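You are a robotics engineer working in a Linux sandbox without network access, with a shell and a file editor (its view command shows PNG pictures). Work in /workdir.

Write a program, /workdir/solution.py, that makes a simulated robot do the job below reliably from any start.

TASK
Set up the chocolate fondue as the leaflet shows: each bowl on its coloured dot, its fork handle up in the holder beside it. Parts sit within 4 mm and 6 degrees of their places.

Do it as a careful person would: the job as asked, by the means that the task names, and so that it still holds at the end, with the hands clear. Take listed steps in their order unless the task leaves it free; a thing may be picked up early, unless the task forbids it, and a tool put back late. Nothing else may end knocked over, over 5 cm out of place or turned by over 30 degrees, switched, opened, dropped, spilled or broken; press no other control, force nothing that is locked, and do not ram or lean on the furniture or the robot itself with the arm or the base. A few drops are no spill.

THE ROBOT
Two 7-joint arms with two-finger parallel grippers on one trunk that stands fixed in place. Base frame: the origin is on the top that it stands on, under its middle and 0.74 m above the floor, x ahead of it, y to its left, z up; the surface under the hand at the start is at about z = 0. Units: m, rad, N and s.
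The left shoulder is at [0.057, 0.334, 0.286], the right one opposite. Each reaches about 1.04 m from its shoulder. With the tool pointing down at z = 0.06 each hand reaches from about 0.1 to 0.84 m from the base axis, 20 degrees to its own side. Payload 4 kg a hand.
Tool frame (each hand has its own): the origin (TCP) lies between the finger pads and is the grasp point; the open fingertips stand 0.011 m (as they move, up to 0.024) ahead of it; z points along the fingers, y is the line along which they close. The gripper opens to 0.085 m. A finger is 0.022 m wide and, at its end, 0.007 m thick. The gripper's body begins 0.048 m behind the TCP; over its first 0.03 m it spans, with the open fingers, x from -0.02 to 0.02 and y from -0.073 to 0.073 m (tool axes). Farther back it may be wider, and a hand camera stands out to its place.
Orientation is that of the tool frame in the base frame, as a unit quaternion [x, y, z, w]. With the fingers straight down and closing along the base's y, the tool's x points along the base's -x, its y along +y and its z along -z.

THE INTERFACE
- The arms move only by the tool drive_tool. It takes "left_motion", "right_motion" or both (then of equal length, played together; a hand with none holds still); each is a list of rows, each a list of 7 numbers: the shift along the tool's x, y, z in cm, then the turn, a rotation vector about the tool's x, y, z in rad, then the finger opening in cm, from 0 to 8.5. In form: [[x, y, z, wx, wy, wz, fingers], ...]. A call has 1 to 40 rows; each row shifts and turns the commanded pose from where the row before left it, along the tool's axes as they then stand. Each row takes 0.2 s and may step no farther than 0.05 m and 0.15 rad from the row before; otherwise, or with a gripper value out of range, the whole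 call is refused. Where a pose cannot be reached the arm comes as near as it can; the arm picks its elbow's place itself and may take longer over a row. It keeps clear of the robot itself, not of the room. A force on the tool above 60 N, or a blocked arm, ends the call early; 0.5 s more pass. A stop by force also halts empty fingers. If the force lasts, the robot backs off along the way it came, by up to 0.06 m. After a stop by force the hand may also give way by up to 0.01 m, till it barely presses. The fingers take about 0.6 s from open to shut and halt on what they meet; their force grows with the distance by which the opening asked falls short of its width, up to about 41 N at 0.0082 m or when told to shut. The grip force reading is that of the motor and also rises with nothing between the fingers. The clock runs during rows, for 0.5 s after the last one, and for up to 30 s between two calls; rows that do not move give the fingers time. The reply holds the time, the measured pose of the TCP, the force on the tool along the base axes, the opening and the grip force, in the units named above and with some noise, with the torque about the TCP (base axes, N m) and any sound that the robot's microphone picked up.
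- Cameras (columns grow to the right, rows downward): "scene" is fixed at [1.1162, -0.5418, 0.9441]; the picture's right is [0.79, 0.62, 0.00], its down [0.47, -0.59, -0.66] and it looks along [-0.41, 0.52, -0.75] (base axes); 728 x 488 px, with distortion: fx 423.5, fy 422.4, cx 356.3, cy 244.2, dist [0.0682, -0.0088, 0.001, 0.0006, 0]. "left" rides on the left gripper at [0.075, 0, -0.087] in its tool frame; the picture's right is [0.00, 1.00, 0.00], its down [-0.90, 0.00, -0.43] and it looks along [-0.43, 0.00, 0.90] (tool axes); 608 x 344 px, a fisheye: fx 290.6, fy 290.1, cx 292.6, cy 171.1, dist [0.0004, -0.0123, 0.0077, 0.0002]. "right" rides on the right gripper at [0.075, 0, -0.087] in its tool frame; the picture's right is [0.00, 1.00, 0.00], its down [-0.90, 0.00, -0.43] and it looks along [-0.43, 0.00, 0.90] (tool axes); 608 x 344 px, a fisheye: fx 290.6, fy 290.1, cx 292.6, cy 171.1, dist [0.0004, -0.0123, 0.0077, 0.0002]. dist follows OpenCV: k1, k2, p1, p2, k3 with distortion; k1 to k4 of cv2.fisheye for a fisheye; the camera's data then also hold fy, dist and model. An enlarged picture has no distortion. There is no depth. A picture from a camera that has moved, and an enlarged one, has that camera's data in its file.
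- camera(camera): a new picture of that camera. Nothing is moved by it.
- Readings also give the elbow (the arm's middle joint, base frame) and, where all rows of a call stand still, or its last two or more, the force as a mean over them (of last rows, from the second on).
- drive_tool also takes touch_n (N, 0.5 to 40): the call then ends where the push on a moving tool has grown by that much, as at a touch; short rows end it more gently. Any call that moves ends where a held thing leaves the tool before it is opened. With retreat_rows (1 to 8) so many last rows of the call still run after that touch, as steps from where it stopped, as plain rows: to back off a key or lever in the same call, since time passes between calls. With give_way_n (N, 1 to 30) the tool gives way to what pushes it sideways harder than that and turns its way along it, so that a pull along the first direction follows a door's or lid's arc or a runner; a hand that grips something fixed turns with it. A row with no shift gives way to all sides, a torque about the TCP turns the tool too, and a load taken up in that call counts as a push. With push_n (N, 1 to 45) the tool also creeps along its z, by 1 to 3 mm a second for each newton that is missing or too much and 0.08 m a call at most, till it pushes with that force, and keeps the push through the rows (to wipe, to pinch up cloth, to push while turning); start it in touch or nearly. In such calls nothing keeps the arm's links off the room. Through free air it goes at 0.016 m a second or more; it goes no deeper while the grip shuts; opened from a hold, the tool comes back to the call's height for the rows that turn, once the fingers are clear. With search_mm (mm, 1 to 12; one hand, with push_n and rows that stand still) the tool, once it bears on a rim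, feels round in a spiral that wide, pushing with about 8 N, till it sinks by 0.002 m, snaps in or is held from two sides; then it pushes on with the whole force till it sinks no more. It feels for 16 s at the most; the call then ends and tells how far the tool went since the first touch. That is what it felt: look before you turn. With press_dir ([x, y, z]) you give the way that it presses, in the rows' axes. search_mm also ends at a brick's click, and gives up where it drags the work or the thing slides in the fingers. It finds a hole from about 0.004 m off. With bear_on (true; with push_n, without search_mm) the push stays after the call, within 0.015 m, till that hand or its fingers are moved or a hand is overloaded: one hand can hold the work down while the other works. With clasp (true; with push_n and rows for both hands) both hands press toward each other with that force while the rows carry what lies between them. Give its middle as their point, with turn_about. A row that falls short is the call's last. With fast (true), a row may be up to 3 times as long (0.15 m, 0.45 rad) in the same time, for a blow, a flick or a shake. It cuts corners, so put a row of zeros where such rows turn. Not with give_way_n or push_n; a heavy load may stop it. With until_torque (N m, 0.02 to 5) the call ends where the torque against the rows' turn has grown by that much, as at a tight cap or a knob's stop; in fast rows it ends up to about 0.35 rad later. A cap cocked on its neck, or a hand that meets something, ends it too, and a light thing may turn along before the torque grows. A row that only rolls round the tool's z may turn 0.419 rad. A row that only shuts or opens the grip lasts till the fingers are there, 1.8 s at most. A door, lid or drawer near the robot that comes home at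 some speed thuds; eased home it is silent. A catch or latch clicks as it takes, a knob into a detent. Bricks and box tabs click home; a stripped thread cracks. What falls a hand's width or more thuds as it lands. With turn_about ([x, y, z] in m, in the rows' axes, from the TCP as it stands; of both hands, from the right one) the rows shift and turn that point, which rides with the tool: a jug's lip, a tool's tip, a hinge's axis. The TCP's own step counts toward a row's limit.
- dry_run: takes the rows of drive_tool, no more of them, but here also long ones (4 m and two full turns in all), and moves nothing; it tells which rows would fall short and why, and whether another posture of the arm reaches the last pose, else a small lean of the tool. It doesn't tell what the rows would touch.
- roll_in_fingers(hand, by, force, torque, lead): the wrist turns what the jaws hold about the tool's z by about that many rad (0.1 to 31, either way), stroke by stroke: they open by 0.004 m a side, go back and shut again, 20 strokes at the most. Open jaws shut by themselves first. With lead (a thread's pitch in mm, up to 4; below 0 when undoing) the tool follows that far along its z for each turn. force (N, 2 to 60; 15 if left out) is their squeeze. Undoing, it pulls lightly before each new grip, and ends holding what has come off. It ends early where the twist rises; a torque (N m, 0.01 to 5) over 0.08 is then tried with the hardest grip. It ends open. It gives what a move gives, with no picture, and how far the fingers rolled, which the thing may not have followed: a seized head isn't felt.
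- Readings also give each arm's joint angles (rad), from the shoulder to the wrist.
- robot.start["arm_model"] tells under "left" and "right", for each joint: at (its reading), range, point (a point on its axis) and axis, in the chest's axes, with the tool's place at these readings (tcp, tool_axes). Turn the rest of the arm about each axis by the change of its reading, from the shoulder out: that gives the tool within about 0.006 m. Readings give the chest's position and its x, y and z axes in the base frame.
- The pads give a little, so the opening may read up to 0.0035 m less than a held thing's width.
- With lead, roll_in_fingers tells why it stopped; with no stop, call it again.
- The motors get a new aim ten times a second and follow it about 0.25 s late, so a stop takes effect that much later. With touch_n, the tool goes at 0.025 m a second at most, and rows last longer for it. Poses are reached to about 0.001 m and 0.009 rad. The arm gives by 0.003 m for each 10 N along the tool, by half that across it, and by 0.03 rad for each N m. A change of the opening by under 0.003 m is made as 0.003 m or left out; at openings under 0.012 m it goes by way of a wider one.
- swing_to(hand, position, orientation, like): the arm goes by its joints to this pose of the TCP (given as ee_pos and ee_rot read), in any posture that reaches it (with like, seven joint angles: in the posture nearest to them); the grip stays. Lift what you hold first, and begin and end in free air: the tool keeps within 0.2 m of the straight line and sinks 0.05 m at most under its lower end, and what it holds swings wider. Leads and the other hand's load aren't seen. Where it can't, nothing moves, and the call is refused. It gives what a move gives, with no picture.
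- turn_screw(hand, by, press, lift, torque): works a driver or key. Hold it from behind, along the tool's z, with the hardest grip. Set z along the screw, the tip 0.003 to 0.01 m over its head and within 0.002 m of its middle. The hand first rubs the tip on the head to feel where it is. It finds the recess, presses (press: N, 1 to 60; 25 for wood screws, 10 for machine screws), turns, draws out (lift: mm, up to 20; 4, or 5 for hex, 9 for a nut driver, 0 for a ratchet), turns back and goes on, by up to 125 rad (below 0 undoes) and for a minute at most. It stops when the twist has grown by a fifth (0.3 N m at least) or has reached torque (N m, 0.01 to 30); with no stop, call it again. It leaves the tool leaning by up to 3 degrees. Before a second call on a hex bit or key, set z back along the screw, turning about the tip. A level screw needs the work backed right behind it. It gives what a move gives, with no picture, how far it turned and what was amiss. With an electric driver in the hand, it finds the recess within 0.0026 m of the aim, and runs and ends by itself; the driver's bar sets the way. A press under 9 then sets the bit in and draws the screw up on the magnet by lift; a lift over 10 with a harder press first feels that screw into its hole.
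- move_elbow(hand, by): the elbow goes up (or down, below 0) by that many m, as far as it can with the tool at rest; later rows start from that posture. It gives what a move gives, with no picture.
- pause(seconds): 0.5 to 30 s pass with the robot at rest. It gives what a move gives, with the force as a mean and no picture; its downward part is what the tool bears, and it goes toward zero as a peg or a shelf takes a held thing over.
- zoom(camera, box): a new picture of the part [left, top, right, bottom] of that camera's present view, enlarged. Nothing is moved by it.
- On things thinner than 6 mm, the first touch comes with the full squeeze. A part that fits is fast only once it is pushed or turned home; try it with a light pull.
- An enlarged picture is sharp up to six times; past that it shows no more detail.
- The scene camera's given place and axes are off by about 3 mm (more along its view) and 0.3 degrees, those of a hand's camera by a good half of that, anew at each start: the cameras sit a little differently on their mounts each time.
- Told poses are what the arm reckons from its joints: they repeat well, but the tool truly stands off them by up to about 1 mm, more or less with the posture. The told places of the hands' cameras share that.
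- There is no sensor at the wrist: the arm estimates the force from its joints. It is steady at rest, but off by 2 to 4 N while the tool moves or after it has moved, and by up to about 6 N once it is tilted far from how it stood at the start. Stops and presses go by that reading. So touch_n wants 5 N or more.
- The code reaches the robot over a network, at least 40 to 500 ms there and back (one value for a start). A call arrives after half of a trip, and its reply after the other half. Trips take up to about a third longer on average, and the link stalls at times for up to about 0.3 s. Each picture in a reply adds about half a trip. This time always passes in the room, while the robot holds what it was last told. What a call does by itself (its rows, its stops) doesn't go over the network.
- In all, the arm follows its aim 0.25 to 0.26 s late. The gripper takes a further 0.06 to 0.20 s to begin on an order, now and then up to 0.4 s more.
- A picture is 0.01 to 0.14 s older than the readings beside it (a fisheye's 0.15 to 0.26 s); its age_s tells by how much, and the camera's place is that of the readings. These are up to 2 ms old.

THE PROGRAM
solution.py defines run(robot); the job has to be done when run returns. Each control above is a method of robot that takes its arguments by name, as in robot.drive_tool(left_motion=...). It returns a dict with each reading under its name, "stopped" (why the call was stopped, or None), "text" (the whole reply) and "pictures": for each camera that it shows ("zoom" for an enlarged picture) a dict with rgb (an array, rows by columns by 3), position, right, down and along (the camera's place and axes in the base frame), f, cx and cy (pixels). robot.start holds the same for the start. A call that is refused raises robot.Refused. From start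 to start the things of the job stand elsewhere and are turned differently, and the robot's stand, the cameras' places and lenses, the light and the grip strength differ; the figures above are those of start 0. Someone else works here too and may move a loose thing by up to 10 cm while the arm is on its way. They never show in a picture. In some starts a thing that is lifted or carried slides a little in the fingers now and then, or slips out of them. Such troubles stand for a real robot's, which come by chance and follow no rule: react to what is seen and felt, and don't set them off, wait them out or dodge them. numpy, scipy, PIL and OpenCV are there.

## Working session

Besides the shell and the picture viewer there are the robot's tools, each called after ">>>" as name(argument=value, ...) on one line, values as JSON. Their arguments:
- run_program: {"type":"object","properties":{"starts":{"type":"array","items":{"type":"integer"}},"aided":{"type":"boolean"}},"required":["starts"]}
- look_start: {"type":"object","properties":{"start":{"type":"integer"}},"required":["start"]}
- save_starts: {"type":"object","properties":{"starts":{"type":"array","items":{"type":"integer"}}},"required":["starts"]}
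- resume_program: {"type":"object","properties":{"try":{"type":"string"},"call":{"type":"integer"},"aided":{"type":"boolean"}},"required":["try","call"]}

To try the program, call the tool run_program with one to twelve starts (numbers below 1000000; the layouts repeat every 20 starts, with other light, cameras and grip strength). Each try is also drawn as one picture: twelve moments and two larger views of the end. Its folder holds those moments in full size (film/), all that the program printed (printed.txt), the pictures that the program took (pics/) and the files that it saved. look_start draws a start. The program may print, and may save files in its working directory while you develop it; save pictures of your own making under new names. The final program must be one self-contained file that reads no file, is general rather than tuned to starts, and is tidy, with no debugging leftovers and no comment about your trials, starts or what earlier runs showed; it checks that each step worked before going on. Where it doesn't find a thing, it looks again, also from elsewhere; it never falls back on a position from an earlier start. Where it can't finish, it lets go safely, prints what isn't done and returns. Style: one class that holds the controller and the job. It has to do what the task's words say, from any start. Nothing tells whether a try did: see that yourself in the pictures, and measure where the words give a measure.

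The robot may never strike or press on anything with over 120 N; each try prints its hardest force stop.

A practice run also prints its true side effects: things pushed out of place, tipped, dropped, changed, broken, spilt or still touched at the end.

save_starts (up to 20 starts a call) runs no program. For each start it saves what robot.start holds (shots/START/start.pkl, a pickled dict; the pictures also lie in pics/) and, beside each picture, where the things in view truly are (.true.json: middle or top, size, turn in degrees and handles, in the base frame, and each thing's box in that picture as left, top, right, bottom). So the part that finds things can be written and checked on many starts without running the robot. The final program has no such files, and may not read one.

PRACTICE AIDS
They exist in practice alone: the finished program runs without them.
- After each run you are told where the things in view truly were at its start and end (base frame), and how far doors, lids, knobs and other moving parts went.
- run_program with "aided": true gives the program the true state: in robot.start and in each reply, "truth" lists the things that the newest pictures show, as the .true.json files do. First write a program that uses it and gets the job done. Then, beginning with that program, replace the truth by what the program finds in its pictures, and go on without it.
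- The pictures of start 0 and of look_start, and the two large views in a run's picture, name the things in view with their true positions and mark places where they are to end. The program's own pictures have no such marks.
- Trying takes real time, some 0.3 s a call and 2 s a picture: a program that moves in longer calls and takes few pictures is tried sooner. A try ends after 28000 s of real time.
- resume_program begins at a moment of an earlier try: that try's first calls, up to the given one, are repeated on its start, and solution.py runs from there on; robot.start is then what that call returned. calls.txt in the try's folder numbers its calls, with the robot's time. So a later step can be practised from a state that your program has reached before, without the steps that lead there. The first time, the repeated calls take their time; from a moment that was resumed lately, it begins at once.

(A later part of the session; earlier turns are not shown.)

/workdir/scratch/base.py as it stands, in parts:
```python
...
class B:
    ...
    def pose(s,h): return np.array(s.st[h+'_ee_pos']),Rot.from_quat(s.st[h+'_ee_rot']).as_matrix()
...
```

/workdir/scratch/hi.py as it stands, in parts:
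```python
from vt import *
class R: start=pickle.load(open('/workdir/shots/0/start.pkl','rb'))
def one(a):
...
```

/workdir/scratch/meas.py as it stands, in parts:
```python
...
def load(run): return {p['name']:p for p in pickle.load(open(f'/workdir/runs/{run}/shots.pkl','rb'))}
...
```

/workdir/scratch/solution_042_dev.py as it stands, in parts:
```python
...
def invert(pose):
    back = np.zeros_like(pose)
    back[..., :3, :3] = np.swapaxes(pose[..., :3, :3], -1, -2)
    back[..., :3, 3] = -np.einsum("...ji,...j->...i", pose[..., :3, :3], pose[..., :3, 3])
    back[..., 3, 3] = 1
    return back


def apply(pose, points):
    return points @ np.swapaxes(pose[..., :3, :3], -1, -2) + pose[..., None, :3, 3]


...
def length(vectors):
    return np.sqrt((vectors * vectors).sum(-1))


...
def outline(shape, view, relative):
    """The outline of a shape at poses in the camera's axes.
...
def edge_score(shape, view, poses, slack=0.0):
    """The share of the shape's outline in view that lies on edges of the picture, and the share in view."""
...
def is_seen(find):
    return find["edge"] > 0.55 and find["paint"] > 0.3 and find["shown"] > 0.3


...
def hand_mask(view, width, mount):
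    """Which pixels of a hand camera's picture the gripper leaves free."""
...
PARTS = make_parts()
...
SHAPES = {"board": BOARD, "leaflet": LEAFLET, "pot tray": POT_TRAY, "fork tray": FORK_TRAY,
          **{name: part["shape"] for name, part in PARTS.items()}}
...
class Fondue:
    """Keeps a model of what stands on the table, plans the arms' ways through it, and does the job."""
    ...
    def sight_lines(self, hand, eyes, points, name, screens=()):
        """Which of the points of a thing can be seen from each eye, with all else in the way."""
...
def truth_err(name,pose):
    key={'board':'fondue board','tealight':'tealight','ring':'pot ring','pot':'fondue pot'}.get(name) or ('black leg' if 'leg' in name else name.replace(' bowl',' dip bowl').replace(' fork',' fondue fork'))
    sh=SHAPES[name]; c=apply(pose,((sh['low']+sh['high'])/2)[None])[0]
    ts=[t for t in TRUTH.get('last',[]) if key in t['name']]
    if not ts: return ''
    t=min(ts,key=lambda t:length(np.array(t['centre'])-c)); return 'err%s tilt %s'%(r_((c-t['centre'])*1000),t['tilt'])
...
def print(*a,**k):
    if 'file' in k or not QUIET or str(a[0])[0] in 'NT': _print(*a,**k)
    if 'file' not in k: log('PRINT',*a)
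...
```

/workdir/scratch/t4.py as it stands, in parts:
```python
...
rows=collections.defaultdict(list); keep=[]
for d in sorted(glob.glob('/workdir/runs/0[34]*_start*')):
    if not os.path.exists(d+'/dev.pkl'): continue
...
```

```bash
cd /workdir && cat scratch/cases.py | head -50; echo ----; cat scratch/fl.py | head -50; grep -h -B6 -A2 REFUSED runs/04[0-2]_start*/log.txt runs/03[6-9]_start*/log.txt | cut -c1-200 | head -60; grep -c REFUSED runs/04[0-2]_start*/log.txt | tr '\n' ' '
```

```text
"""collect first surveys after drops: cases.py runs/032*"""
import sys,re; sys.path.insert(0,'/workdir/scratch')
from vt import *
import os
out=pickle.load(open('/workdir/scratch/cases.pkl','rb')) if os.path.exists('/workdir/scratch/cases.pkl') else {}
for d in sys.argv[1:]:
    D=pickle.load(open(d+'/dev.pkl','rb')); want=None
    for l in open(d+'/log.txt'):
        m=re.search(r'PRINT (.*?): the .* (was dropped|slipped out)',l)
        if m: want=m[1]
        m=re.search(r' m(\d+) (.*?) \[',l)
        if m and m[2]==want:
            M=D['meas'][int(m[1])]; out[d.split('/')[-1]+':'+m[1]]=dict(name=want,views=[D['views'][i] for i in M['views']],pose=M['pose']); want=None
pickle.dump(out,open('/workdir/scratch/cases.pkl','wb')); print(len(out))
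----
from vt import *
def seq(n,s,name):
    D=pickle.load(open(f'/workdir/runs/{n:03d}_start{s}/dev.pkl','rb')); last={}
    for i,m in enumerate(D['meas']):
        if m['name']==name and name in m['pose'] and len(m['views'])>1 and D['views'][m['views'][0]].get('model')!='fisheye' and is_seen(m['result']): last[m['views'][0]]=m
    out=[]
    for k,m in last.items():
        P=m['result']['pose']; H=(m['pose']['board']@PARTS[name]['place'])[:3,3]; t=[t for t in D['views'][k]['truth'] or [] if name.replace(' fork',' fondue fork') in t['name']]
        a=lambda v:'%4.1f@%4.0f'%(np.hypot(*v[:2]),np.degrees(np.arctan2(v[1],v[0])))
        out.append(f"v{k} foot {a(1000*(P[:3,3]-H))} mouth {a(1000*(P[:3,3]+.045*P[:3,2]-H))} lean {a(57.3*P[:3,2])} yaw {t[0]['yaw'] if t else ''}")
    return out
if __name__=='__main__': print('\n'.join(seq(int(sys.argv[1]),int(sys.argv[2]),sys.argv[3]+' fork')))
 625.9 #214    drive l 7 {'touch_n': 9} [444.0, 57.0, 58.0] err [0.4, 0.0, -0.5] 0.008 w20.3 F [-0.8, 0.9, 1.5] 
 627.7 #215    drive l 5 {'touch_n': 9} [447.0, 56.0, 47.0] err [-0.2, -0.0, -0.3] 0.010 w20.3 F [0.7, -0.6, 1.4] 
 629.1 #216    drive l 1  [446.0, 56.0, 47.0] err [-0.3, 0.0, 0.1] 0.000 w11.5 F [0.5, -0.6, 1.8] 
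 631.3 #217    drive l 7  [448.0, 56.0, 102.0] err [1.2, -0.2, 0.3] 0.002 w11.5 F [1.4, -0.6, -3.5] 
 631.3 #217 PUT left leg 3
 632.6 #218    drive l 1  [447.0, 56.0, 101.0] err [-0.4, 0.1, -0.7] 0.003 w11.5 F [1.3, -0.4, -3.5] 
 635.4 #220 REFUSED swing_to it found no way there; nothing moved
 635.4 #220 PRINT leg 3: it found no way there; nothing moved
 635.4 #220 SET_DOWN left
runs/040_start12/log.txt:0 runs/040_start14/log.txt:0 runs/040_start2/log.txt:0 runs/040_start23/log.txt:0 runs/040_start9/log.txt:0 runs/041_start1/log.txt:0 runs/041_start12/log.txt:0 runs/041_start14/log.txt:0 runs/041_start17/log.txt:0 runs/041_start2/log.txt:0 runs/041_start9/log.txt:0 runs/042_start0/log.txt:0 runs/042_start11/log.txt:0 runs/042_start19/log.txt:0 runs/042_start23/log.txt:0 runs/042_start4/log.txt:0 runs/042_start6/log.txt:0 
```

```bash
cd /workdir && for s in 606 612 600 605; do echo; echo $s; tail -n 130 runs/043_start$s/calls.txt | awk '{printf "%s:%d:%s ", $1,$2,substr($4,1,2)}' | cut -c1-1800; done; sed -n 1,70p scratch/kin.py
```

```text
606
328:647:dr 329:649:dr 330:653:dr 331:654:dr 332:657:dr 333:658:dr 334:660:dr 335:660:zo 336:664:dr 337:664:zo 338:668:dr 339:672:dr 340:675:sw 341:677:sw 342:679:sw 343:681:sw 344:683:sw 345:685:dr 346:686:dr 347:686:zo 348:688:dr 349:689:dr 350:691:dr 351:693:dr 352:694:dr 353:696:dr 354:697:dr 355:700:sw 356:702:sw 357:705:sw 358:707:sw 359:708:dr 360:712:dr 361:712:zo 362:715:dr 363:715:zo 364:718:dr 365:720:dr 366:721:dr 367:725:dr 368:727:dr 369:728:dr 370:730:dr 371:731:dr 372:735:dr 373:736:dr 374:739:dr 375:740:dr 376:743:dr 377:743:zo 378:748:dr 379:748:zo 380:754:dr 381:754:zo 382:759:dr 383:761:dr 384:762:dr 385:763:dr 386:764:dr 387:765:dr 388:767:dr 389:768:dr 390:769:dr 391:772:dr 392:773:dr 393:773:zo 394:775:dr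 395:777:sw 396:779:sw 397:782:sw 398:784:sw 399:786:sw 400:789:sw 401:791:sw 402:792:dr 403:792:zo 404:795:mo 405:800:dr 406:802:sw 407:805:sw 408:807:sw 409:809:sw 410:810:dr 411:810:zo 412:812:dr 413:813:dr 414:815:dr 415:817:dr 416:818:dr 417:820:dr 418:821:dr 419:823:sw 420:825:sw 421:828:sw 422:830:sw 423:832:sw 424:833:dr 425:836:dr 426:836:zo 427:840:dr 428:840:zo 429:843:dr 430:844:dr 431:845:dr 432:849:dr 433:851:dr 434:853:dr 435:854:dr 436:855:dr 437:859:dr 438:860:dr 439:863:dr 440:865:dr 441:868:dr 442:868:zo 443:871:dr 444:872:zo 445:874:dr 446:876:sw 447:879:sw 448:881:sw 449:883:sw 450:885:sw 451:888:sw 452:888:dr 453:891:dr 454:891:ca 455:893:dr 456:893:ca 457:901:dr 

612
388:763:sw 389:765:sw 390:766:dr 391:767:dr 392:767:zo 393:769:dr 394:770:dr 395:772:dr 396:774:dr 397:775:dr 398:777:dr 399:785:dr 400:787:dr 401:793:dr 402:793:zo 403:796:dr 404:797:zo 405:800:dr 406:801:dr 407:802:dr 408:806:dr 409:808:dr 410:810:dr 411:811:dr 412:812:dr 413:816:dr 414:817:dr 415:820:dr 416:822:dr 417:824:dr 418:825:zo 419:828:dr 420:828:zo 421:834:dr 422:836:dr 423:836:ca 424:839:dr 425:839:ca 426:845:dr 427:849:dr 428:850:dr 429:850:zo 430:852:dr 431:855:dr 432:858:dr 433:860:dr 434:862:dr 435:865:dr 436:866:dr 437:866:zo 438:871:dr 439:871:zo 440:876:dr 441:876:zo 442:883:dr 443:883:zo 444:885:dr 445:887:dr 446:891:dr 447:892:dr 448:894:dr 449:898:dr 450:900:dr 451:900:zo 452:905:dr 453:905:zo 454:910:dr 455:910:zo 456:917:dr 457:917:zo 458:919:dr 459:921:dr 460:925:dr 461:926:dr 462:928:dr 463:932:dr 464:934:dr 465:934:zo 466:939:dr 467:939:zo 468:944:dr 469:944:zo 470:951:dr 471:951:zo 472:953:dr 473:955:dr 474:959:dr 475:960:dr 476:962:dr 477:967:dr 478:968:dr 479:968:zo 480:973:dr 481:973:zo 482:978:dr 483:978:zo 484:985:dr 485:985:zo 486:987:dr 487:990:dr 488:992:dr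 489:994:dr 490:996:dr 491:1000:dr 492:1001:dr 493:1001:zo 494:1006:dr 495:1006:zo 496:1011:dr 497:1011:zo 498:1018:dr 499:1018:zo 500:1020:dr 501:1022:dr 502:1026:dr 503:1027:dr 504:1029:dr 505:1034:dr 506:1035:dr 507:1035:zo 508:1040:dr 509:1040:zo 510:1044:dr 511:1045:mo 512:1048:dr 513:1048:ca 514:1050:dr 515:1050:ca 516:1057:dr 517:1058:mo 

600
328:771:dr 329:772:zo 330:774:dr 331:776:dr 332:778:dr 333:780:dr 334:781:dr 335:784:dr 336:786:dr 337:789:sw 338:792:sw 339:795:sw 340:797:sw 341:800:sw 342:801:dr 343:805:dr 344:806:zo 345:815:dr 346:816:zo 347:820:dr 348:821:dr 349:823:dr 350:827:dr 351:830:dr 352:832:dr 353:833:dr 354:835:dr 355:839:dr 356:840:dr 357:843:dr 358:845:dr 359:848:dr 360:849:zo 361:855:dr 362:855:zo 363:859:dr 364:859:zo 365:865:dr 366:866:mo 367:869:dr 368:871:dr 369:871:zo 370:873:dr 371:876:dr 372:879:dr 373:881:dr 374:884:dr 375:886:dr 376:887:dr 377:888:zo 378:891:dr 379:894:dr 380:894:zo 381:897:dr 382:900:dr 383:901:zo 384:904:dr 385:907:dr 386:907:zo 387:914:dr 388:915:zo 389:923:dr 390:923:zo 391:926:dr 392:927:dr 393:930:dr 394:931:dr 395:933:dr 396:935:dr 397:938:dr 398:941:sw 399:944:sw 400:946:sw 401:949:sw 402:951:sw 403:954:sw 404:955:dr 405:959:dr 406:959:zo 407:963:dr 408:963:zo 409:967:dr 410:969:dr 411:970:dr 412:974:dr 413:977:dr 414:979:dr 415:980:dr 416:982:dr 417:986:dr 418:988:dr 419:991:dr 420:993:dr 421:995:dr 422:996:zo 423:1000:dr 424:1001:zo 425:1003:dr 426:1006:sw 427:1009:sw 428:1011:sw 429:1014:sw 430:1017:sw 431:1020:sw 432:1022:sw 433:1024:dr 434:1024:zo 435:1027:dr 436:1030:sw 437:1032:sw 438:1035:sw 439:1038:sw 440:1041:sw 441:1042:dr 442:1045:dr 443:1045:ca 444:1049:dr 445:1050:ca 446:1057:dr 447:1061:dr 448:1062:dr 449:1063:zo 450:1068:dr 451:1068:zo 452:1074:dr 453:1077:dr 454:1078:ca 455:1082:dr 456:1082:ca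 457:1090:dr 

605
405:838:mo 406:843:dr 407:845:sw 408:847:sw 409:849:sw 410:852:sw 411:854:sw 412:855:dr 413:857:dr 414:857:zo 415:859:dr 416:860:dr 417:862:dr 418:864:dr 419:865:dr 420:867:dr 421:869:dr 422:871:sw 423:874:sw 424:876:sw 425:879:sw 426:880:dr 427:884:dr 428:884:zo 429:888:dr 430:888:zo 431:891:dr 432:893:dr 433:894:dr 434:898:dr 435:900:dr 436:902:dr 437:903:dr 438:905:dr 439:909:dr 440:910:dr 441:913:dr 442:915:dr 443:917:dr 444:917:zo 445:923:dr 446:923:zo 447:930:dr 448:930:zo 449:936:dr 450:937:dr 451:939:dr 452:940:dr 453:943:dr 454:945:dr 455:945:zo 456:946:dr 457:949:sw 458:951:sw 459:954:sw 460:956:sw 461:958:sw 462:961:sw 463:963:sw 464:964:dr 465:964:zo 466:968:dr 467:968:zo 468:973:dr 469:973:zo 470:975:dr 471:978:dr 472:980:dr 473:982:dr 474:984:dr 475:987:dr 476:988:dr 477:988:zo 478:990:dr 479:992:sw 480:995:sw 481:997:sw 482:1000:sw 483:1001:dr 484:1001:zo 485:1008:dr 486:1008:zo 487:1012:dr 488:1012:zo 489:1014:dr 490:1017:dr 491:1020:dr 492:1021:dr 493:1024:dr 494:1026:dr 495:1027:dr 496:1028:zo 497:1033:dr 498:1033:zo 499:1036:mo 500:1044:dr 501:1044:zo 502:1046:dr 503:1047:dr 504:1049:dr 505:1051:dr 506:1052:dr 507:1054:dr 508:1061:dr 509:1066:dr 510:1066:zo 511:1071:dr 512:1071:zo 513:1075:dr 514:1076:dr 515:1078:dr 516:1081:dr 517:1084:dr 518:1085:dr 519:1086:dr 520:1088:dr 521:1092:dr 522:1093:dr 523:1096:dr 524:1098:dr 525:1099:dr 526:1100:zo 527:1104:dr 528:1105:zo 529:1111:dr 530:1113:dr 531:1113:ca 532:1116:dr 533:1116:ca 534:1122:dr 
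"""kinematic dry harness: python3 kin.py START [v]"""
import sys,json,pickle,time
exec(''.join(open(f'/workdir/src/{n}.py').read() for n in ['a_shapes','b_vision','c_body','d_parts','e_job']))
def layout(n):
    T=json.load(open(f'/workdir/shots/{n}/pics/000_scene.true.json'))['things']; P={}; k=0
    for t in T:
        nm=t['name']; c=np.array(t['centre']); yaw=np.radians(t['yaw']-90); z=t['foot_top_z'][0]
        if 'board' in nm: P['board']=rigid([*c[:2],0],[0,0,yaw])
        elif 'leg' in nm: k+=1; P[f'leg {k}']=rigid([*c[:2],z]); ly=yaw
        elif 'tealight' in nm: P['tealight']=rigid([*c[:2],z])
        elif 'ring' in nm: P['ring']=rigid([*c[:2],z],[0,0,yaw])@along(0,0.0073)
        elif 'fondue pot' in nm: P['pot']=rigid([*c[:2],z])
        elif 'bowl' in nm: P[nm.split()[0]+' bowl']=rigid([*c[:2],z])
        elif 'fondue fork' in nm: P[nm.split()[0]+' fork']=rigid(c,[0,0,yaw])@about(1,np.pi/2)@along(2,-0.0855); fy=yaw
    P['pot tray']=rigid([*np.mean([P[f'leg {i}'][:2,3] for i in (1,2,3)],0),0],[0,0,ly])@rigid([-.0775,-.059,0])
    P['fork tray']=rigid([*np.mean([P[f][:2,3] for f in FORKS],0),0],[0,0,fy])@rigid([.088,.066,0])
    lf=[t for t in T if 'set leaflet' in t['name']]; rnd=np.random.default_rng(n+100*int(os.environ.get("SEED",0)))
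    if lf and not os.environ.get("SEED"): F=rigid([*lf[0]['centre'][:2],0],[0,0,np.radians(lf[0]['yaw']-90)])
    else:
        b=P['board']; F=b@about(2,np.pi*(b[:3,0]@b[:3,3]<0))@rigid([rnd.uniform(-.28,-.235),rnd.uniform(-.1,.1) if n<20 else rnd.uniform(-.03,.03),0],[0,0,rnd.uniform(-.17,.17)])
    P['leaflet']=F@along(0,.0965)@LEAFLET_REST
    return P
import os; TIPS=int(os.environ.get("TIPS",0))
class R:
    class Refused(Exception): pass
class Kin(Fondue):
    def __init__(s,n,verbose=False):
        r=R(); r.start=pickle.load(open(f'/workdir/shots/{n}/start.pkl','rb')); super().__init__(r); s.true=layout(n); s.rows=0; s.v=verbose; s.notes=[]; s.carried={}
        for h in HANDS: s.tool[h]=forward(s.arm[h],s.angles[h][None])[0][0]
    def log(s,*a):
        if s.v: print(*a)
    def drive(s,hand,path,**o):
        name=s.held[hand]; stop=None; t0=s.tool[hand]
        if name and o.get('touch_n'):
            E=path[-1]@s.grasp[name]; B=PARTS[name]['balls']; floor=s.place_of(name)[0][2,3] if length(E[:2,3]-s.place_of(name)[0][:2,3])<.01 else E[2,3]-(apply(E,B[:,:3])[:,2]-B[:,3]).min()
            low=(path@s.grasp[name])[:,2,3]<floor
            if low.any(): i=np.argmax(low); path=path[:i+1].copy(); path[-1,2,3]+=floor-(path[-1]@s.grasp[name])[2,3]; stop='touch'
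        tr=follow(s.arm[hand],s.angles[hand],path,0.0); s.rows+=len(path)+3
        if tr is None: s.notes.append(f'CANNOT FOLLOW {hand} {name} {np.round(path[-1][:3,3],3)} {np.round(s.angles[hand],2)}'); tr=[s.angles[hand]]
        s.angles[hand]=tr[-1]; s.tool[hand]=path[-1]
        s.width[hand]=s.opening[hand] if not name else PARTS[name]['width']
        if s.gripping and s.opening[hand]==PARTS[s.gripping]['squeeze']: s.width[hand]=PARTS[s.gripping]['width']
        st=apart(np.concatenate([t0[None],path[:-1]]),path)
        if st[0].max()>.05 or st[1].max()>.15: s.notes.append(f'STEP {st[0].max():.3f} {st[1].max():.3f}')
        if name and len(path)==1 and path[0][2,3]<t0[2,3]-.001: s.tool[hand]=t0
        if name: s.true[name]=s.held_pose(hand); s.carried[name]=max(s.carried.get(name,0),(path@s.grasp[name])[:,2,3].max())
        if len(path)>8: s.log('   drive',hand,len(path),np.round(path[-1][:3,3],3),np.round(tr[-1],1))
        return stop
    def swing_through(s,hand,steps):
        arm=s.arm[hand]; name=s.held[hand]; tr=trace(arm,s.angles[hand],[steps]); P=forward(arm,tr)[0]
        if slack(arm,steps).min()<0.05: s.notes.append('SWING LIMIT')
        s.rows+=5*(len(steps)*.85+abs(np.diff(tr,axis=0)).max(1).sum()/.36); s.angles[hand]=steps[-1]; s.tool[hand]=P[-1]; s.swings+=1
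        if name: s.true[name]=s.held_pose(hand); s.carried[name]=max(s.carried.get(name,0),(P@s.grasp[name])[:,2,3].max())
        s.log('   swing',hand,len(steps),np.round(P[::7,:3,3],2).tolist(),np.round(tr[-1],1))
    gripping=None; swings=0
    def take(s,name):
        s.gripping=name; s.log('PICK',name)
        try: return super().take(name)
        finally: s.gripping=None
    def raise_elbow(s,hand):
        if abs(s.angles[hand][2])<=.5: return
        arm=s.arm[hand]; q=s.angles[hand].copy()
        for _ in range(150):
            tool,pts,ax=(p[0] for p in forward(arm,q[None])); J=np.c_[np.cross(ax,tool[:3,3]-pts),.3*ax]; n=np.linalg.svd(J.T)[2][-1]
            dz=sum(n[j]*np.cross(ax[j],pts[3]-pts[j])[2] for j in range(3))
            if abs(dz)<.01: break
            t=follow(arm,q+.02*np.sign(dz)*n,s.tool[hand][None])
            if t is None: break
            q=t[-1]
        s.angles[hand]=q; s.rows+=10; s.log('   elbow',hand,np.round(q,1))
```

```bash
cd /workdir && for s in 612 606; do echo; echo $s; sed -n 300,392p runs/043_start$s/calls.txt | awk '{printf "%s:%.1f:%s ", $1,$2,substr($4,1,2)}' | cut -c1-1800; done; cat scratch/res.py | head -40; cat scratch/exp2.py
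```

```text
612
300:591.4:zo 301:594.6:dr 302:595.9:dr 303:597.3:dr 304:601.0:dr 305:603.2:dr 306:604.9:dr 307:605.9:dr 308:607.5:dr 309:611.0:dr 310:612.2:dr 311:614.9:dr 312:616.5:dr 313:618.1:dr 314:618.2:zo 315:622.1:dr 316:622.1:zo 317:625.9:dr 318:626.7:mo 319:630.7:dr 320:632.8:sw 321:635.0:sw 322:637.1:sw 323:639.3:sw 324:641.4:sw 325:642.9:dr 326:644.3:dr 327:644.3:zo 328:646.0:dr 329:647.4:dr 330:649.3:dr 331:650.9:dr 332:652.0:dr 333:654.0:dr 334:655.5:dr 335:657.9:sw 336:660.2:sw 337:662.6:sw 338:665.0:sw 339:665.8:dr 340:669.4:dr 341:669.5:zo 342:671.1:dr 343:673.4:sw 344:675.7:sw 345:677.9:sw 346:680.4:sw 347:682.6:sw 348:684.9:sw 349:686.4:dr 350:686.5:zo 351:689.7:dr 352:691.0:dr 353:692.4:dr 354:696.1:dr 355:698.3:dr 356:700.0:dr 357:700.9:dr 358:702.5:dr 359:706.2:dr 360:707.4:dr 361:710.1:dr 362:711.7:dr 363:713.4:dr 364:713.4:zo 365:715.0:dr 366:717.4:sw 367:719.7:sw 368:722.0:sw 369:724.3:sw 370:725.7:dr 371:725.7:zo 372:733.7:dr 373:733.7:zo 374:740.0:dr 375:741.6:dr 376:742.7:dr 377:743.8:dr 378:744.9:dr 379:746.1:dr 380:747.2:dr 381:748.3:dr 382:749.5:dr 383:750.6:dr 384:754.5:dr 385:756.7:sw 386:758.9:sw 387:761.1:sw 388:763.2:sw 389:765.4:sw 390:766.2:dr 391:767.5:dr 392:767.6:zo 

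606
300:593.4:dr 301:594.8:dr 302:594.8:zo 303:596.6:dr 304:597.9:dr 305:599.9:dr 306:601.4:dr 307:602.6:dr 308:604.5:dr 309:608.2:mo 310:611.5:dr 311:613.8:sw 312:616.0:sw 313:618.2:sw 314:620.5:sw 315:622.7:sw 316:625.0:sw 317:626.7:dr 318:629.8:dr 319:629.9:zo 320:633.4:dr 321:633.4:zo 322:636.5:dr 323:637.8:dr 324:639.2:dr 325:643.0:dr 326:645.3:dr 327:646.8:dr 328:647.8:dr 329:649.3:dr 330:653.1:dr 331:654.2:dr 332:657.0:dr 333:658.5:dr 334:660.8:dr 335:660.9:zo 336:664.4:dr 337:664.4:zo 338:668.6:dr 339:672.7:dr 340:675.1:sw 341:677.3:sw 342:679.4:sw 343:681.6:sw 344:683.8:sw 345:685.1:dr 346:686.5:dr 347:686.6:zo 348:688.3:dr 349:689.6:dr 350:691.6:dr 351:693.1:dr 352:694.1:dr 353:696.0:dr 354:697.8:dr 355:700.2:sw 356:702.6:sw 357:705.0:sw 358:707.5:sw 359:708.3:dr 360:712.0:dr 361:712.1:zo 362:715.6:dr 363:715.6:zo 364:718.7:dr 365:720.0:dr 366:721.4:dr 367:725.2:dr 368:727.3:dr 369:728.8:dr 370:730.0:dr 371:731.5:dr 372:735.3:dr 373:736.5:dr 374:739.2:dr 375:740.8:dr 376:743.2:dr 377:743.3:zo 378:748.8:dr 379:748.8:zo 380:754.8:dr 381:754.9:zo 382:759.6:dr 383:761.4:dr 384:762.5:dr 385:763.6:dr 386:764.8:dr 387:765.9:dr 388:767.0:dr 389:768.1:dr 390:769.2:dr 391:772.3:dr 392:773.9:dr 
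import re,glob,sys,numpy as np,collections
R=collections.defaultdict(list)
for f in sorted(glob.glob(f'/workdir/runs/{int(sys.argv[1]):03d}_start*/log.txt')):
    for l in open(f):
        if 'TROUBLE' in l: print(f[14:26],l[:200])
        if 'RESULT' not in l: continue
        kind=l.split('RESULT')[1].split()[1]; s=[]
        for part in l.split('=>'):
            m=re.search(r'foot (\S+)@(\S+) lean (\S+)@(\S+) off (\S+) yaw (\S+) tilt (\S+)',part); s.append(list(map(float,m.groups())))
        R[kind].append(s)
rel=lambda s: abs((s[3]-s[5]+90)%180-90)
for k,v in R.items():
    v.sort(key=lambda s:rel(s[0]))
    print(k,len(v),'good',sum(b[2]<1.45 and b[4]<3.2 for a,b in v),'ok',sum(b[2]<2.3 and b[4]<3.8 for a,b in v))
    print('  '.join(f"{rel(a):.0f}:{a[2]}>{b[2]}"+(f"({b[4]})" if b[2]<2.3 else f"[{rel(b):.0f},{'back' if np.cos(np.radians(a[3]-b[3]))>.5 else 'over' if np.cos(np.radians(a[3]-b[3]))<-.5 else 'side'}]") for a,b in v))
QUIET=True; ONLY=['fork']
def leaning_pose(foot,axis): return rigid(foot,np.cross([0,0,1],axis))
def around_fork(self,name,way,others):
    pose=self.pose[name]; bearing=np.arctan2(way[1],way[0])+np.pi/2
    grips=np.array([grip(160,12,tilt,0,bearing,flip) for tilt in np.arange(-4,5)*0.3 for flip in (0,np.pi)])
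    around=leaning_pose(pose[:3,3],pose[:3,2])@grips
    moves=np.concatenate([around[:,None]@along(2,[-0.045,0]),np.array(others)@grips[:,None]],1)
    first=self.nearer_hand(pose[:3,3])
    for hand in (first,OTHER[first]):
        self.park(OTHER[hand])
        order=cheapest(self.crowding(hand,name,moves)+self.effort(hand,moves[:,0]),8)
        if len(order): break
    c=order[self.travel(hand,moves[order])]
    self.set_fingers(hand,0.03)
    if self.straight(hand,around[c],0.005,touch_n=7): raise RuntimeError('not around')
    return hand,grips[c]
def leave(self,hand,name):
    self.set_fingers(hand,0.03); self.pose[name]=self.place_of(name)[0]
    self.straight(hand,self.tool[hand]@along(2,-0.045),0.01); return hand
def scramble(self,name,yaw,rnd):
    place=self.place_of(name)[0,:3,3]; way=-heading(self.pose[name][:3,2]); twist=rnd.uniform(-.5,.5)
    psi=yaw+twist+np.pi*rnd.integers(2)+(rnd.uniform(-.6,.6) if rnd.random()<.7 else np.pi/2)
    a=rigid(place+[0,0,.001],[0,0,twist]); p=place+[0,0,.015]
    b=rigid(p-[0,0,.001],.046*np.cross([0,0,1],[np.cos(psi),np.sin(psi),0]))@rigid(-p)@a
    a[2,3]+=self.pose[name][2,3]-place[2]; b[2,3]+=self.pose[name][2,3]-place[2]
    hand,g=around_fork(self,name,way,[a,b]); self.set_fingers(hand,.010)
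    self.straight(hand,a@g,.004); self.straight(hand,b@g,.003); return leave(self,hand,name)
def technique(self,name,kind):
    pose=self.pose[name]; place=self.place_of(name)[0,:3,3]; way=-heading(pose[:3,2]); lean=length(pose[:2,2])
    target=(19*lean+.9)*MM; start=leaning_pose(pose[:3,3],pose[:3,2]+.012*way)
    end=rigid(place+target*way); end[2,3]=pose[2,3]
    if kind=='grip': end=leaning_pose(pose[:3,3],.012*way+[0,0,1])
    hand,g=around_fork(self,name,way,[end])
    if kind=='open':
        self.straight(hand,rigid(9*MM*way)@end@g,.003); self.straight(hand,end@g,.003)
    else:
        self.straight(hand,start@g,.003); self.set_fingers(hand,.010 if kind=='grip' else .0137)
        self.straight(hand,end@g,.002)
    return leave(self,hand,name)
def look(self,hand,name):
    views=[]
    for _ in (1,2): self.watch(hand,name,apply(self.pose[name],SHAPES[name]["edges"][::8,:3]),views)
    self.measure_board(views); self.line_up(name,views); find=self.locate_standing(name,views,self.pose[name])
    if not is_seen(find): raise RuntimeError('unseen')
    P=self.pose[name]=find['pose']; H=self.place_of(name)[0,:3,3]
    t=[t for t in TRUTH['last'] if name.replace(' fork',' fondue fork') in t['name']][0]; b=[t for t in TRUTH['last'] if 'fondue board' in t['name']]
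    a=lambda v:'%.1f@%.0f'%(np.hypot(*v[:2]),np.degrees(np.arctan2(v[1],v[0])))
    return f"foot {a(1000*(P[:3,3]-H))} lean {a(57.3*P[:3,2])} off {1000*self.misfit(name)[0]:.1f} yaw {t['yaw']:.0f} tilt {t['tilt']} board {r_(np.array(b[0]['centre'][:2])*1000,0) if b else 0}",np.radians(t['yaw'])
def work(self):
    rnd=np.random.default_rng(int(self.robot.start['pictures']['scene']['rgb'].sum()))
    self.attempt('ready',self.get_ready,3); count=int(rnd.integers(3))
    for name in sorted(FORKS,key=lambda name:self.place_of(name)[0,:3,3]@self.row[:3,:3]@[-0.1,1,0]):
        self.attempt(name,lambda:self.install(name),1)
        if name not in self.pose or name in self.missed or self.misfit(name)[0]>.012: continue
        try:
            hand=self.nearer_hand(self.pose[name][:3,3]); self.park(OTHER[hand]); state,yaw=look(self,hand,name); log('FIRST',state)
            for i in range(TRIALS):
                for _ in range(2):
                    if self.misfit(name)[1]<.04: state,yaw=look(self,scramble(self,name,yaw,rnd),name); log('SCRAMBLED',state)
                if self.misfit(name)[1]<.04: continue
                self.easings[name]=[]; states=[state]
                for k in range(9):
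                    state,yaw=look(self,self.right_fork(name),name); states.append(state)
                    if self.is_placed(name): break
                t=[t for t in TRUTH['last'] if name.replace(' fork',' fondue fork') in t['name']][0]; b=[t for t in TRUTH['last'] if 'fondue board' in t['name']]
                true=length((np.array(t['centre'])-b[0]['centre']-self.pose['board'][:3,:3]@PARTS[name]['place'][:3,3])[:2])*1000 if b else -1
                log('SERIES',name[0],' '.join(x.split()[3] for x in states),'off',state.split()[5],'true %.1f'%true,'tilt',t['tilt'])
        except Exception: log('TROUBLE',traceback.format_exc()[-300:])
    VIEWS.clear(); MEAS.clear()
Fondue.work=work
KINDS=['open','cage','grip']; TRIALS=3
```

```bash
cd /workdir && ls -d runs/0*_start* | sed 's/_start.*//' | uniq -c | tr '\n' ' '; echo; grep -l "DROP\|LODGE" runs/*/log.txt | sed 's/_start.*//' | uniq -c | tr '\n' ' '; cd scratch; cat > t13.py <<'E'
from vt import *
class R: start=pickle.load(open('/workdir/shots/0/start.pkl','rb'))
j=Fondue(R); out=[]
j.solids=lambda hand,without=None:[(SHAPES[n],p) for n,p in j.pose.items() if n!=without and n in SHAPES]
import os
for d in sorted(glob.glob('/workdir/runs/0[34]*_start*')):
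    if not os.path.exists(d+'/dev.pkl'): continue
    D=pickle.load(open(d+'/dev.pkl','rb')); V={}
    for i,m in enumerate(D['meas']):
        r=m['result']; name=m['name']
        if name not in PARTS or not is_seen(r) or D['views'][m['views'][0]].get('model')!='fisheye' or len(m['views'])<2: continue
        for k in m['views']:
            if k not in V:
                v=dict(D['views'][k]); v['rgb']=cv2.imdecode(v['rgb'],1); v['maps']={}; v['free']=hand_mask(v,v['width'],v['mount']); V[k]=v
        views=[V[k] for k in m['views']]; sh=SHAPES[name]; j.pose=m['pose']; per=[]
        for v in views:
            pts=apply(r['pose'],outline(sh,v,(invert(v['pose'])@r['pose'])[None])[0][0])
            per.append([float(x[0]) for x in edge_score(sh,dict(v,in_sight=j.sight_lines(v['hand'],v['pose'][:3,3],pts,name)),r['pose'][None])])
        key={'tealight':'tealight','ring':'pot ring','pot':'fondue pot'}.get(name) or ('black leg' if 'leg' in name else name.replace(' bowl',' dip bowl').replace(' fork',' fondue fork'))
        c=apply(r['pose'],((sh['low']+sh['high'])/2)[None])[0]
        ts=[t for v in views for t in v['truth'] or [] if key in t['name']]
        err=min([length(np.array(t['centre'])-c) for t in ts]+[1]) if views[0]['truth'] else None
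        out.append(dict(run=d.split('/')[-1],i=i,name=name,views=m['views'],up=r['pose'][2,2],edge=r['edge'],paint=r['paint'],per=per,err=err))
pickle.dump(out,open('pv.pkl','wb')); print(len(out))
E
time python3 t13.py
```

```text
      1 runs/002       1 runs/003       1 runs/004       1 runs/005       1 runs/006       1 runs/007       1 runs/008       1 runs/009       1 runs/010       2 runs/011       1 runs/012       1 runs/013       1 runs/014       1 runs/015       1 runs/016       1 runs/017       1 runs/018       2 runs/019       1 runs/020       1 runs/021       1 runs/022       1 runs/023       1 runs/024       2 runs/025       3 runs/026       6 runs/027       1 runs/029      10 runs/030      10 runs/031       6 runs/032       6 runs/033       8 runs/034      10 runs/035       8 runs/036      12 runs/037       6 runs/038       5 runs/039       5 runs/040       6 runs/041       6 runs/042      12 runs/043 
      6 runs/032       6 runs/033       8 runs/034       8 runs/036       6 runs/038       5 runs/039       5 runs/040 14592
real	4m33.392s
user	4m31.256s
sys	0m4.922s
```

```bash
cd /workdir/scratch; cat > t14.py <<'E'
import pickle,numpy as np,collections
O=[o for o in pickle.load(open('pv.pkl','rb')) if o['err'] is not None]
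G=collections.defaultdict(list)
for o in O:
    o['least']=min([e for e,s in o['per'] if s>.25]+[1]); o['sides']=sum(s>.25 for e,s in o['per']); o['score']=o['edge']+.4*o['paint']
    G[o['run'],o['name'],tuple(o['views']),o['err']<.008].append(o)
best=[max(g,key=lambda o:o['score']) for g in G.values()]
for kind in ('tealight','leg','ring','pot','bowl','fork'):
  for good in (True,False):
    for fallen in (False,True):
        b=[o for o in best if kind in o['name'] and (o['err']<.008)==good and (o['up']<.995)==fallen and o['sides']>1]
        if b: print(kind,'true ' if good else 'false','fallen' if fallen else 'up    ',len(b),'least',np.percentile([o['least'] for o in b],[0,5,15,50,90,100]).round(2),'edge',np.percentile([o['edge'] for o in b],[0,5,50,90,100]).round(2),'paint',np.percentile([o['paint'] for o in b],[0,5,50]).round(2))
E
python3 t14.py
```

```text
tealight true  up     54 least [0.62 0.76 0.79 0.82 0.86 0.92] edge [0.7  0.83 0.87 0.89 0.92] paint [1. 1. 1.]
tealight true  fallen 8 least [0.71 0.71 0.72 0.73 0.8  0.85] edge [0.84 0.85 0.87 0.9  0.9 ] paint [1. 1. 1.]
tealight false fallen 4 least [0.31 0.33 0.37 0.45 0.49 0.5 ] edge [0.64 0.64 0.65 0.66 0.67] paint [0.44 0.47 0.68]
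leg true  up     404 least [0.49 0.61 0.64 0.7  0.77 0.86] edge [0.62 0.69 0.75 0.81 0.88] paint [0.43 0.65 0.78]
leg true  fallen 106 least [0.61 0.66 0.7  0.75 0.81 0.86] edge [0.66 0.7  0.79 0.84 0.88] paint [0.43 0.53 0.66]
leg false up     112 least [0.01 0.05 0.16 0.53 0.67 0.8 ] edge [0.55 0.57 0.68 0.75 0.8 ] paint [0.31 0.49 0.71]
leg false fallen 238 least [0.2  0.36 0.45 0.61 0.7  0.84] edge [0.55 0.56 0.67 0.74 0.86] paint [0.31 0.38 0.64]
ring true  up     17 least [0.68 0.69 0.7  0.75 0.79 0.79] edge [0.71 0.72 0.77 0.8  0.8 ] paint [0.71 0.83 0.97]
ring false up     32 least [0.67 0.7  0.72 0.76 0.78 0.79] edge [0.73 0.74 0.78 0.8  0.8 ] paint [0.7  0.88 0.96]
pot true  up     61 least [0.66 0.82 0.87 0.92 0.94 0.96] edge [0.69 0.86 0.93 0.95 0.97] paint [0.37 0.47 0.94]
pot false fallen 8 least [0.08 0.19 0.4  0.46 0.58 0.61] edge [0.56 0.56 0.6  0.64 0.68] paint [0.55 0.58 0.77]
bowl true  up     294 least [0.42 0.64 0.67 0.73 0.81 0.91] edge [0.62 0.69 0.77 0.84 0.93] paint [0.48 0.65 0.86]
bowl true  fallen 14 least [0.54 0.57 0.65 0.73 0.8  0.8 ] edge [0.61 0.62 0.77 0.82 0.84] paint [0.64 0.64 0.78]
bowl false up     10 least [0.43 0.47 0.52 0.59 0.66 0.71] edge [0.56 0.58 0.65 0.68 0.71] paint [0.57 0.58 0.81]
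bowl false fallen 21 least [0.28 0.3  0.37 0.55 0.69 0.73] edge [0.56 0.56 0.59 0.72 0.79] paint [0.3  0.44 0.75]
fork true  up     64 least [0.51 0.56 0.61 0.69 0.76 0.82] edge [0.62 0.63 0.72 0.77 0.82] paint [0.51 0.58 0.8 ]
fork true  fallen 600 least [0.29 0.39 0.42 0.51 0.81 0.9 ] edge [0.55 0.6  0.67 0.83 0.93] paint [0.55 0.58 0.66]
fork false fallen 128 least [0.16 0.39 0.45 0.54 0.61 0.85] edge [0.55 0.56 0.59 0.69 0.88] paint [0.3  0.32 0.41]
```

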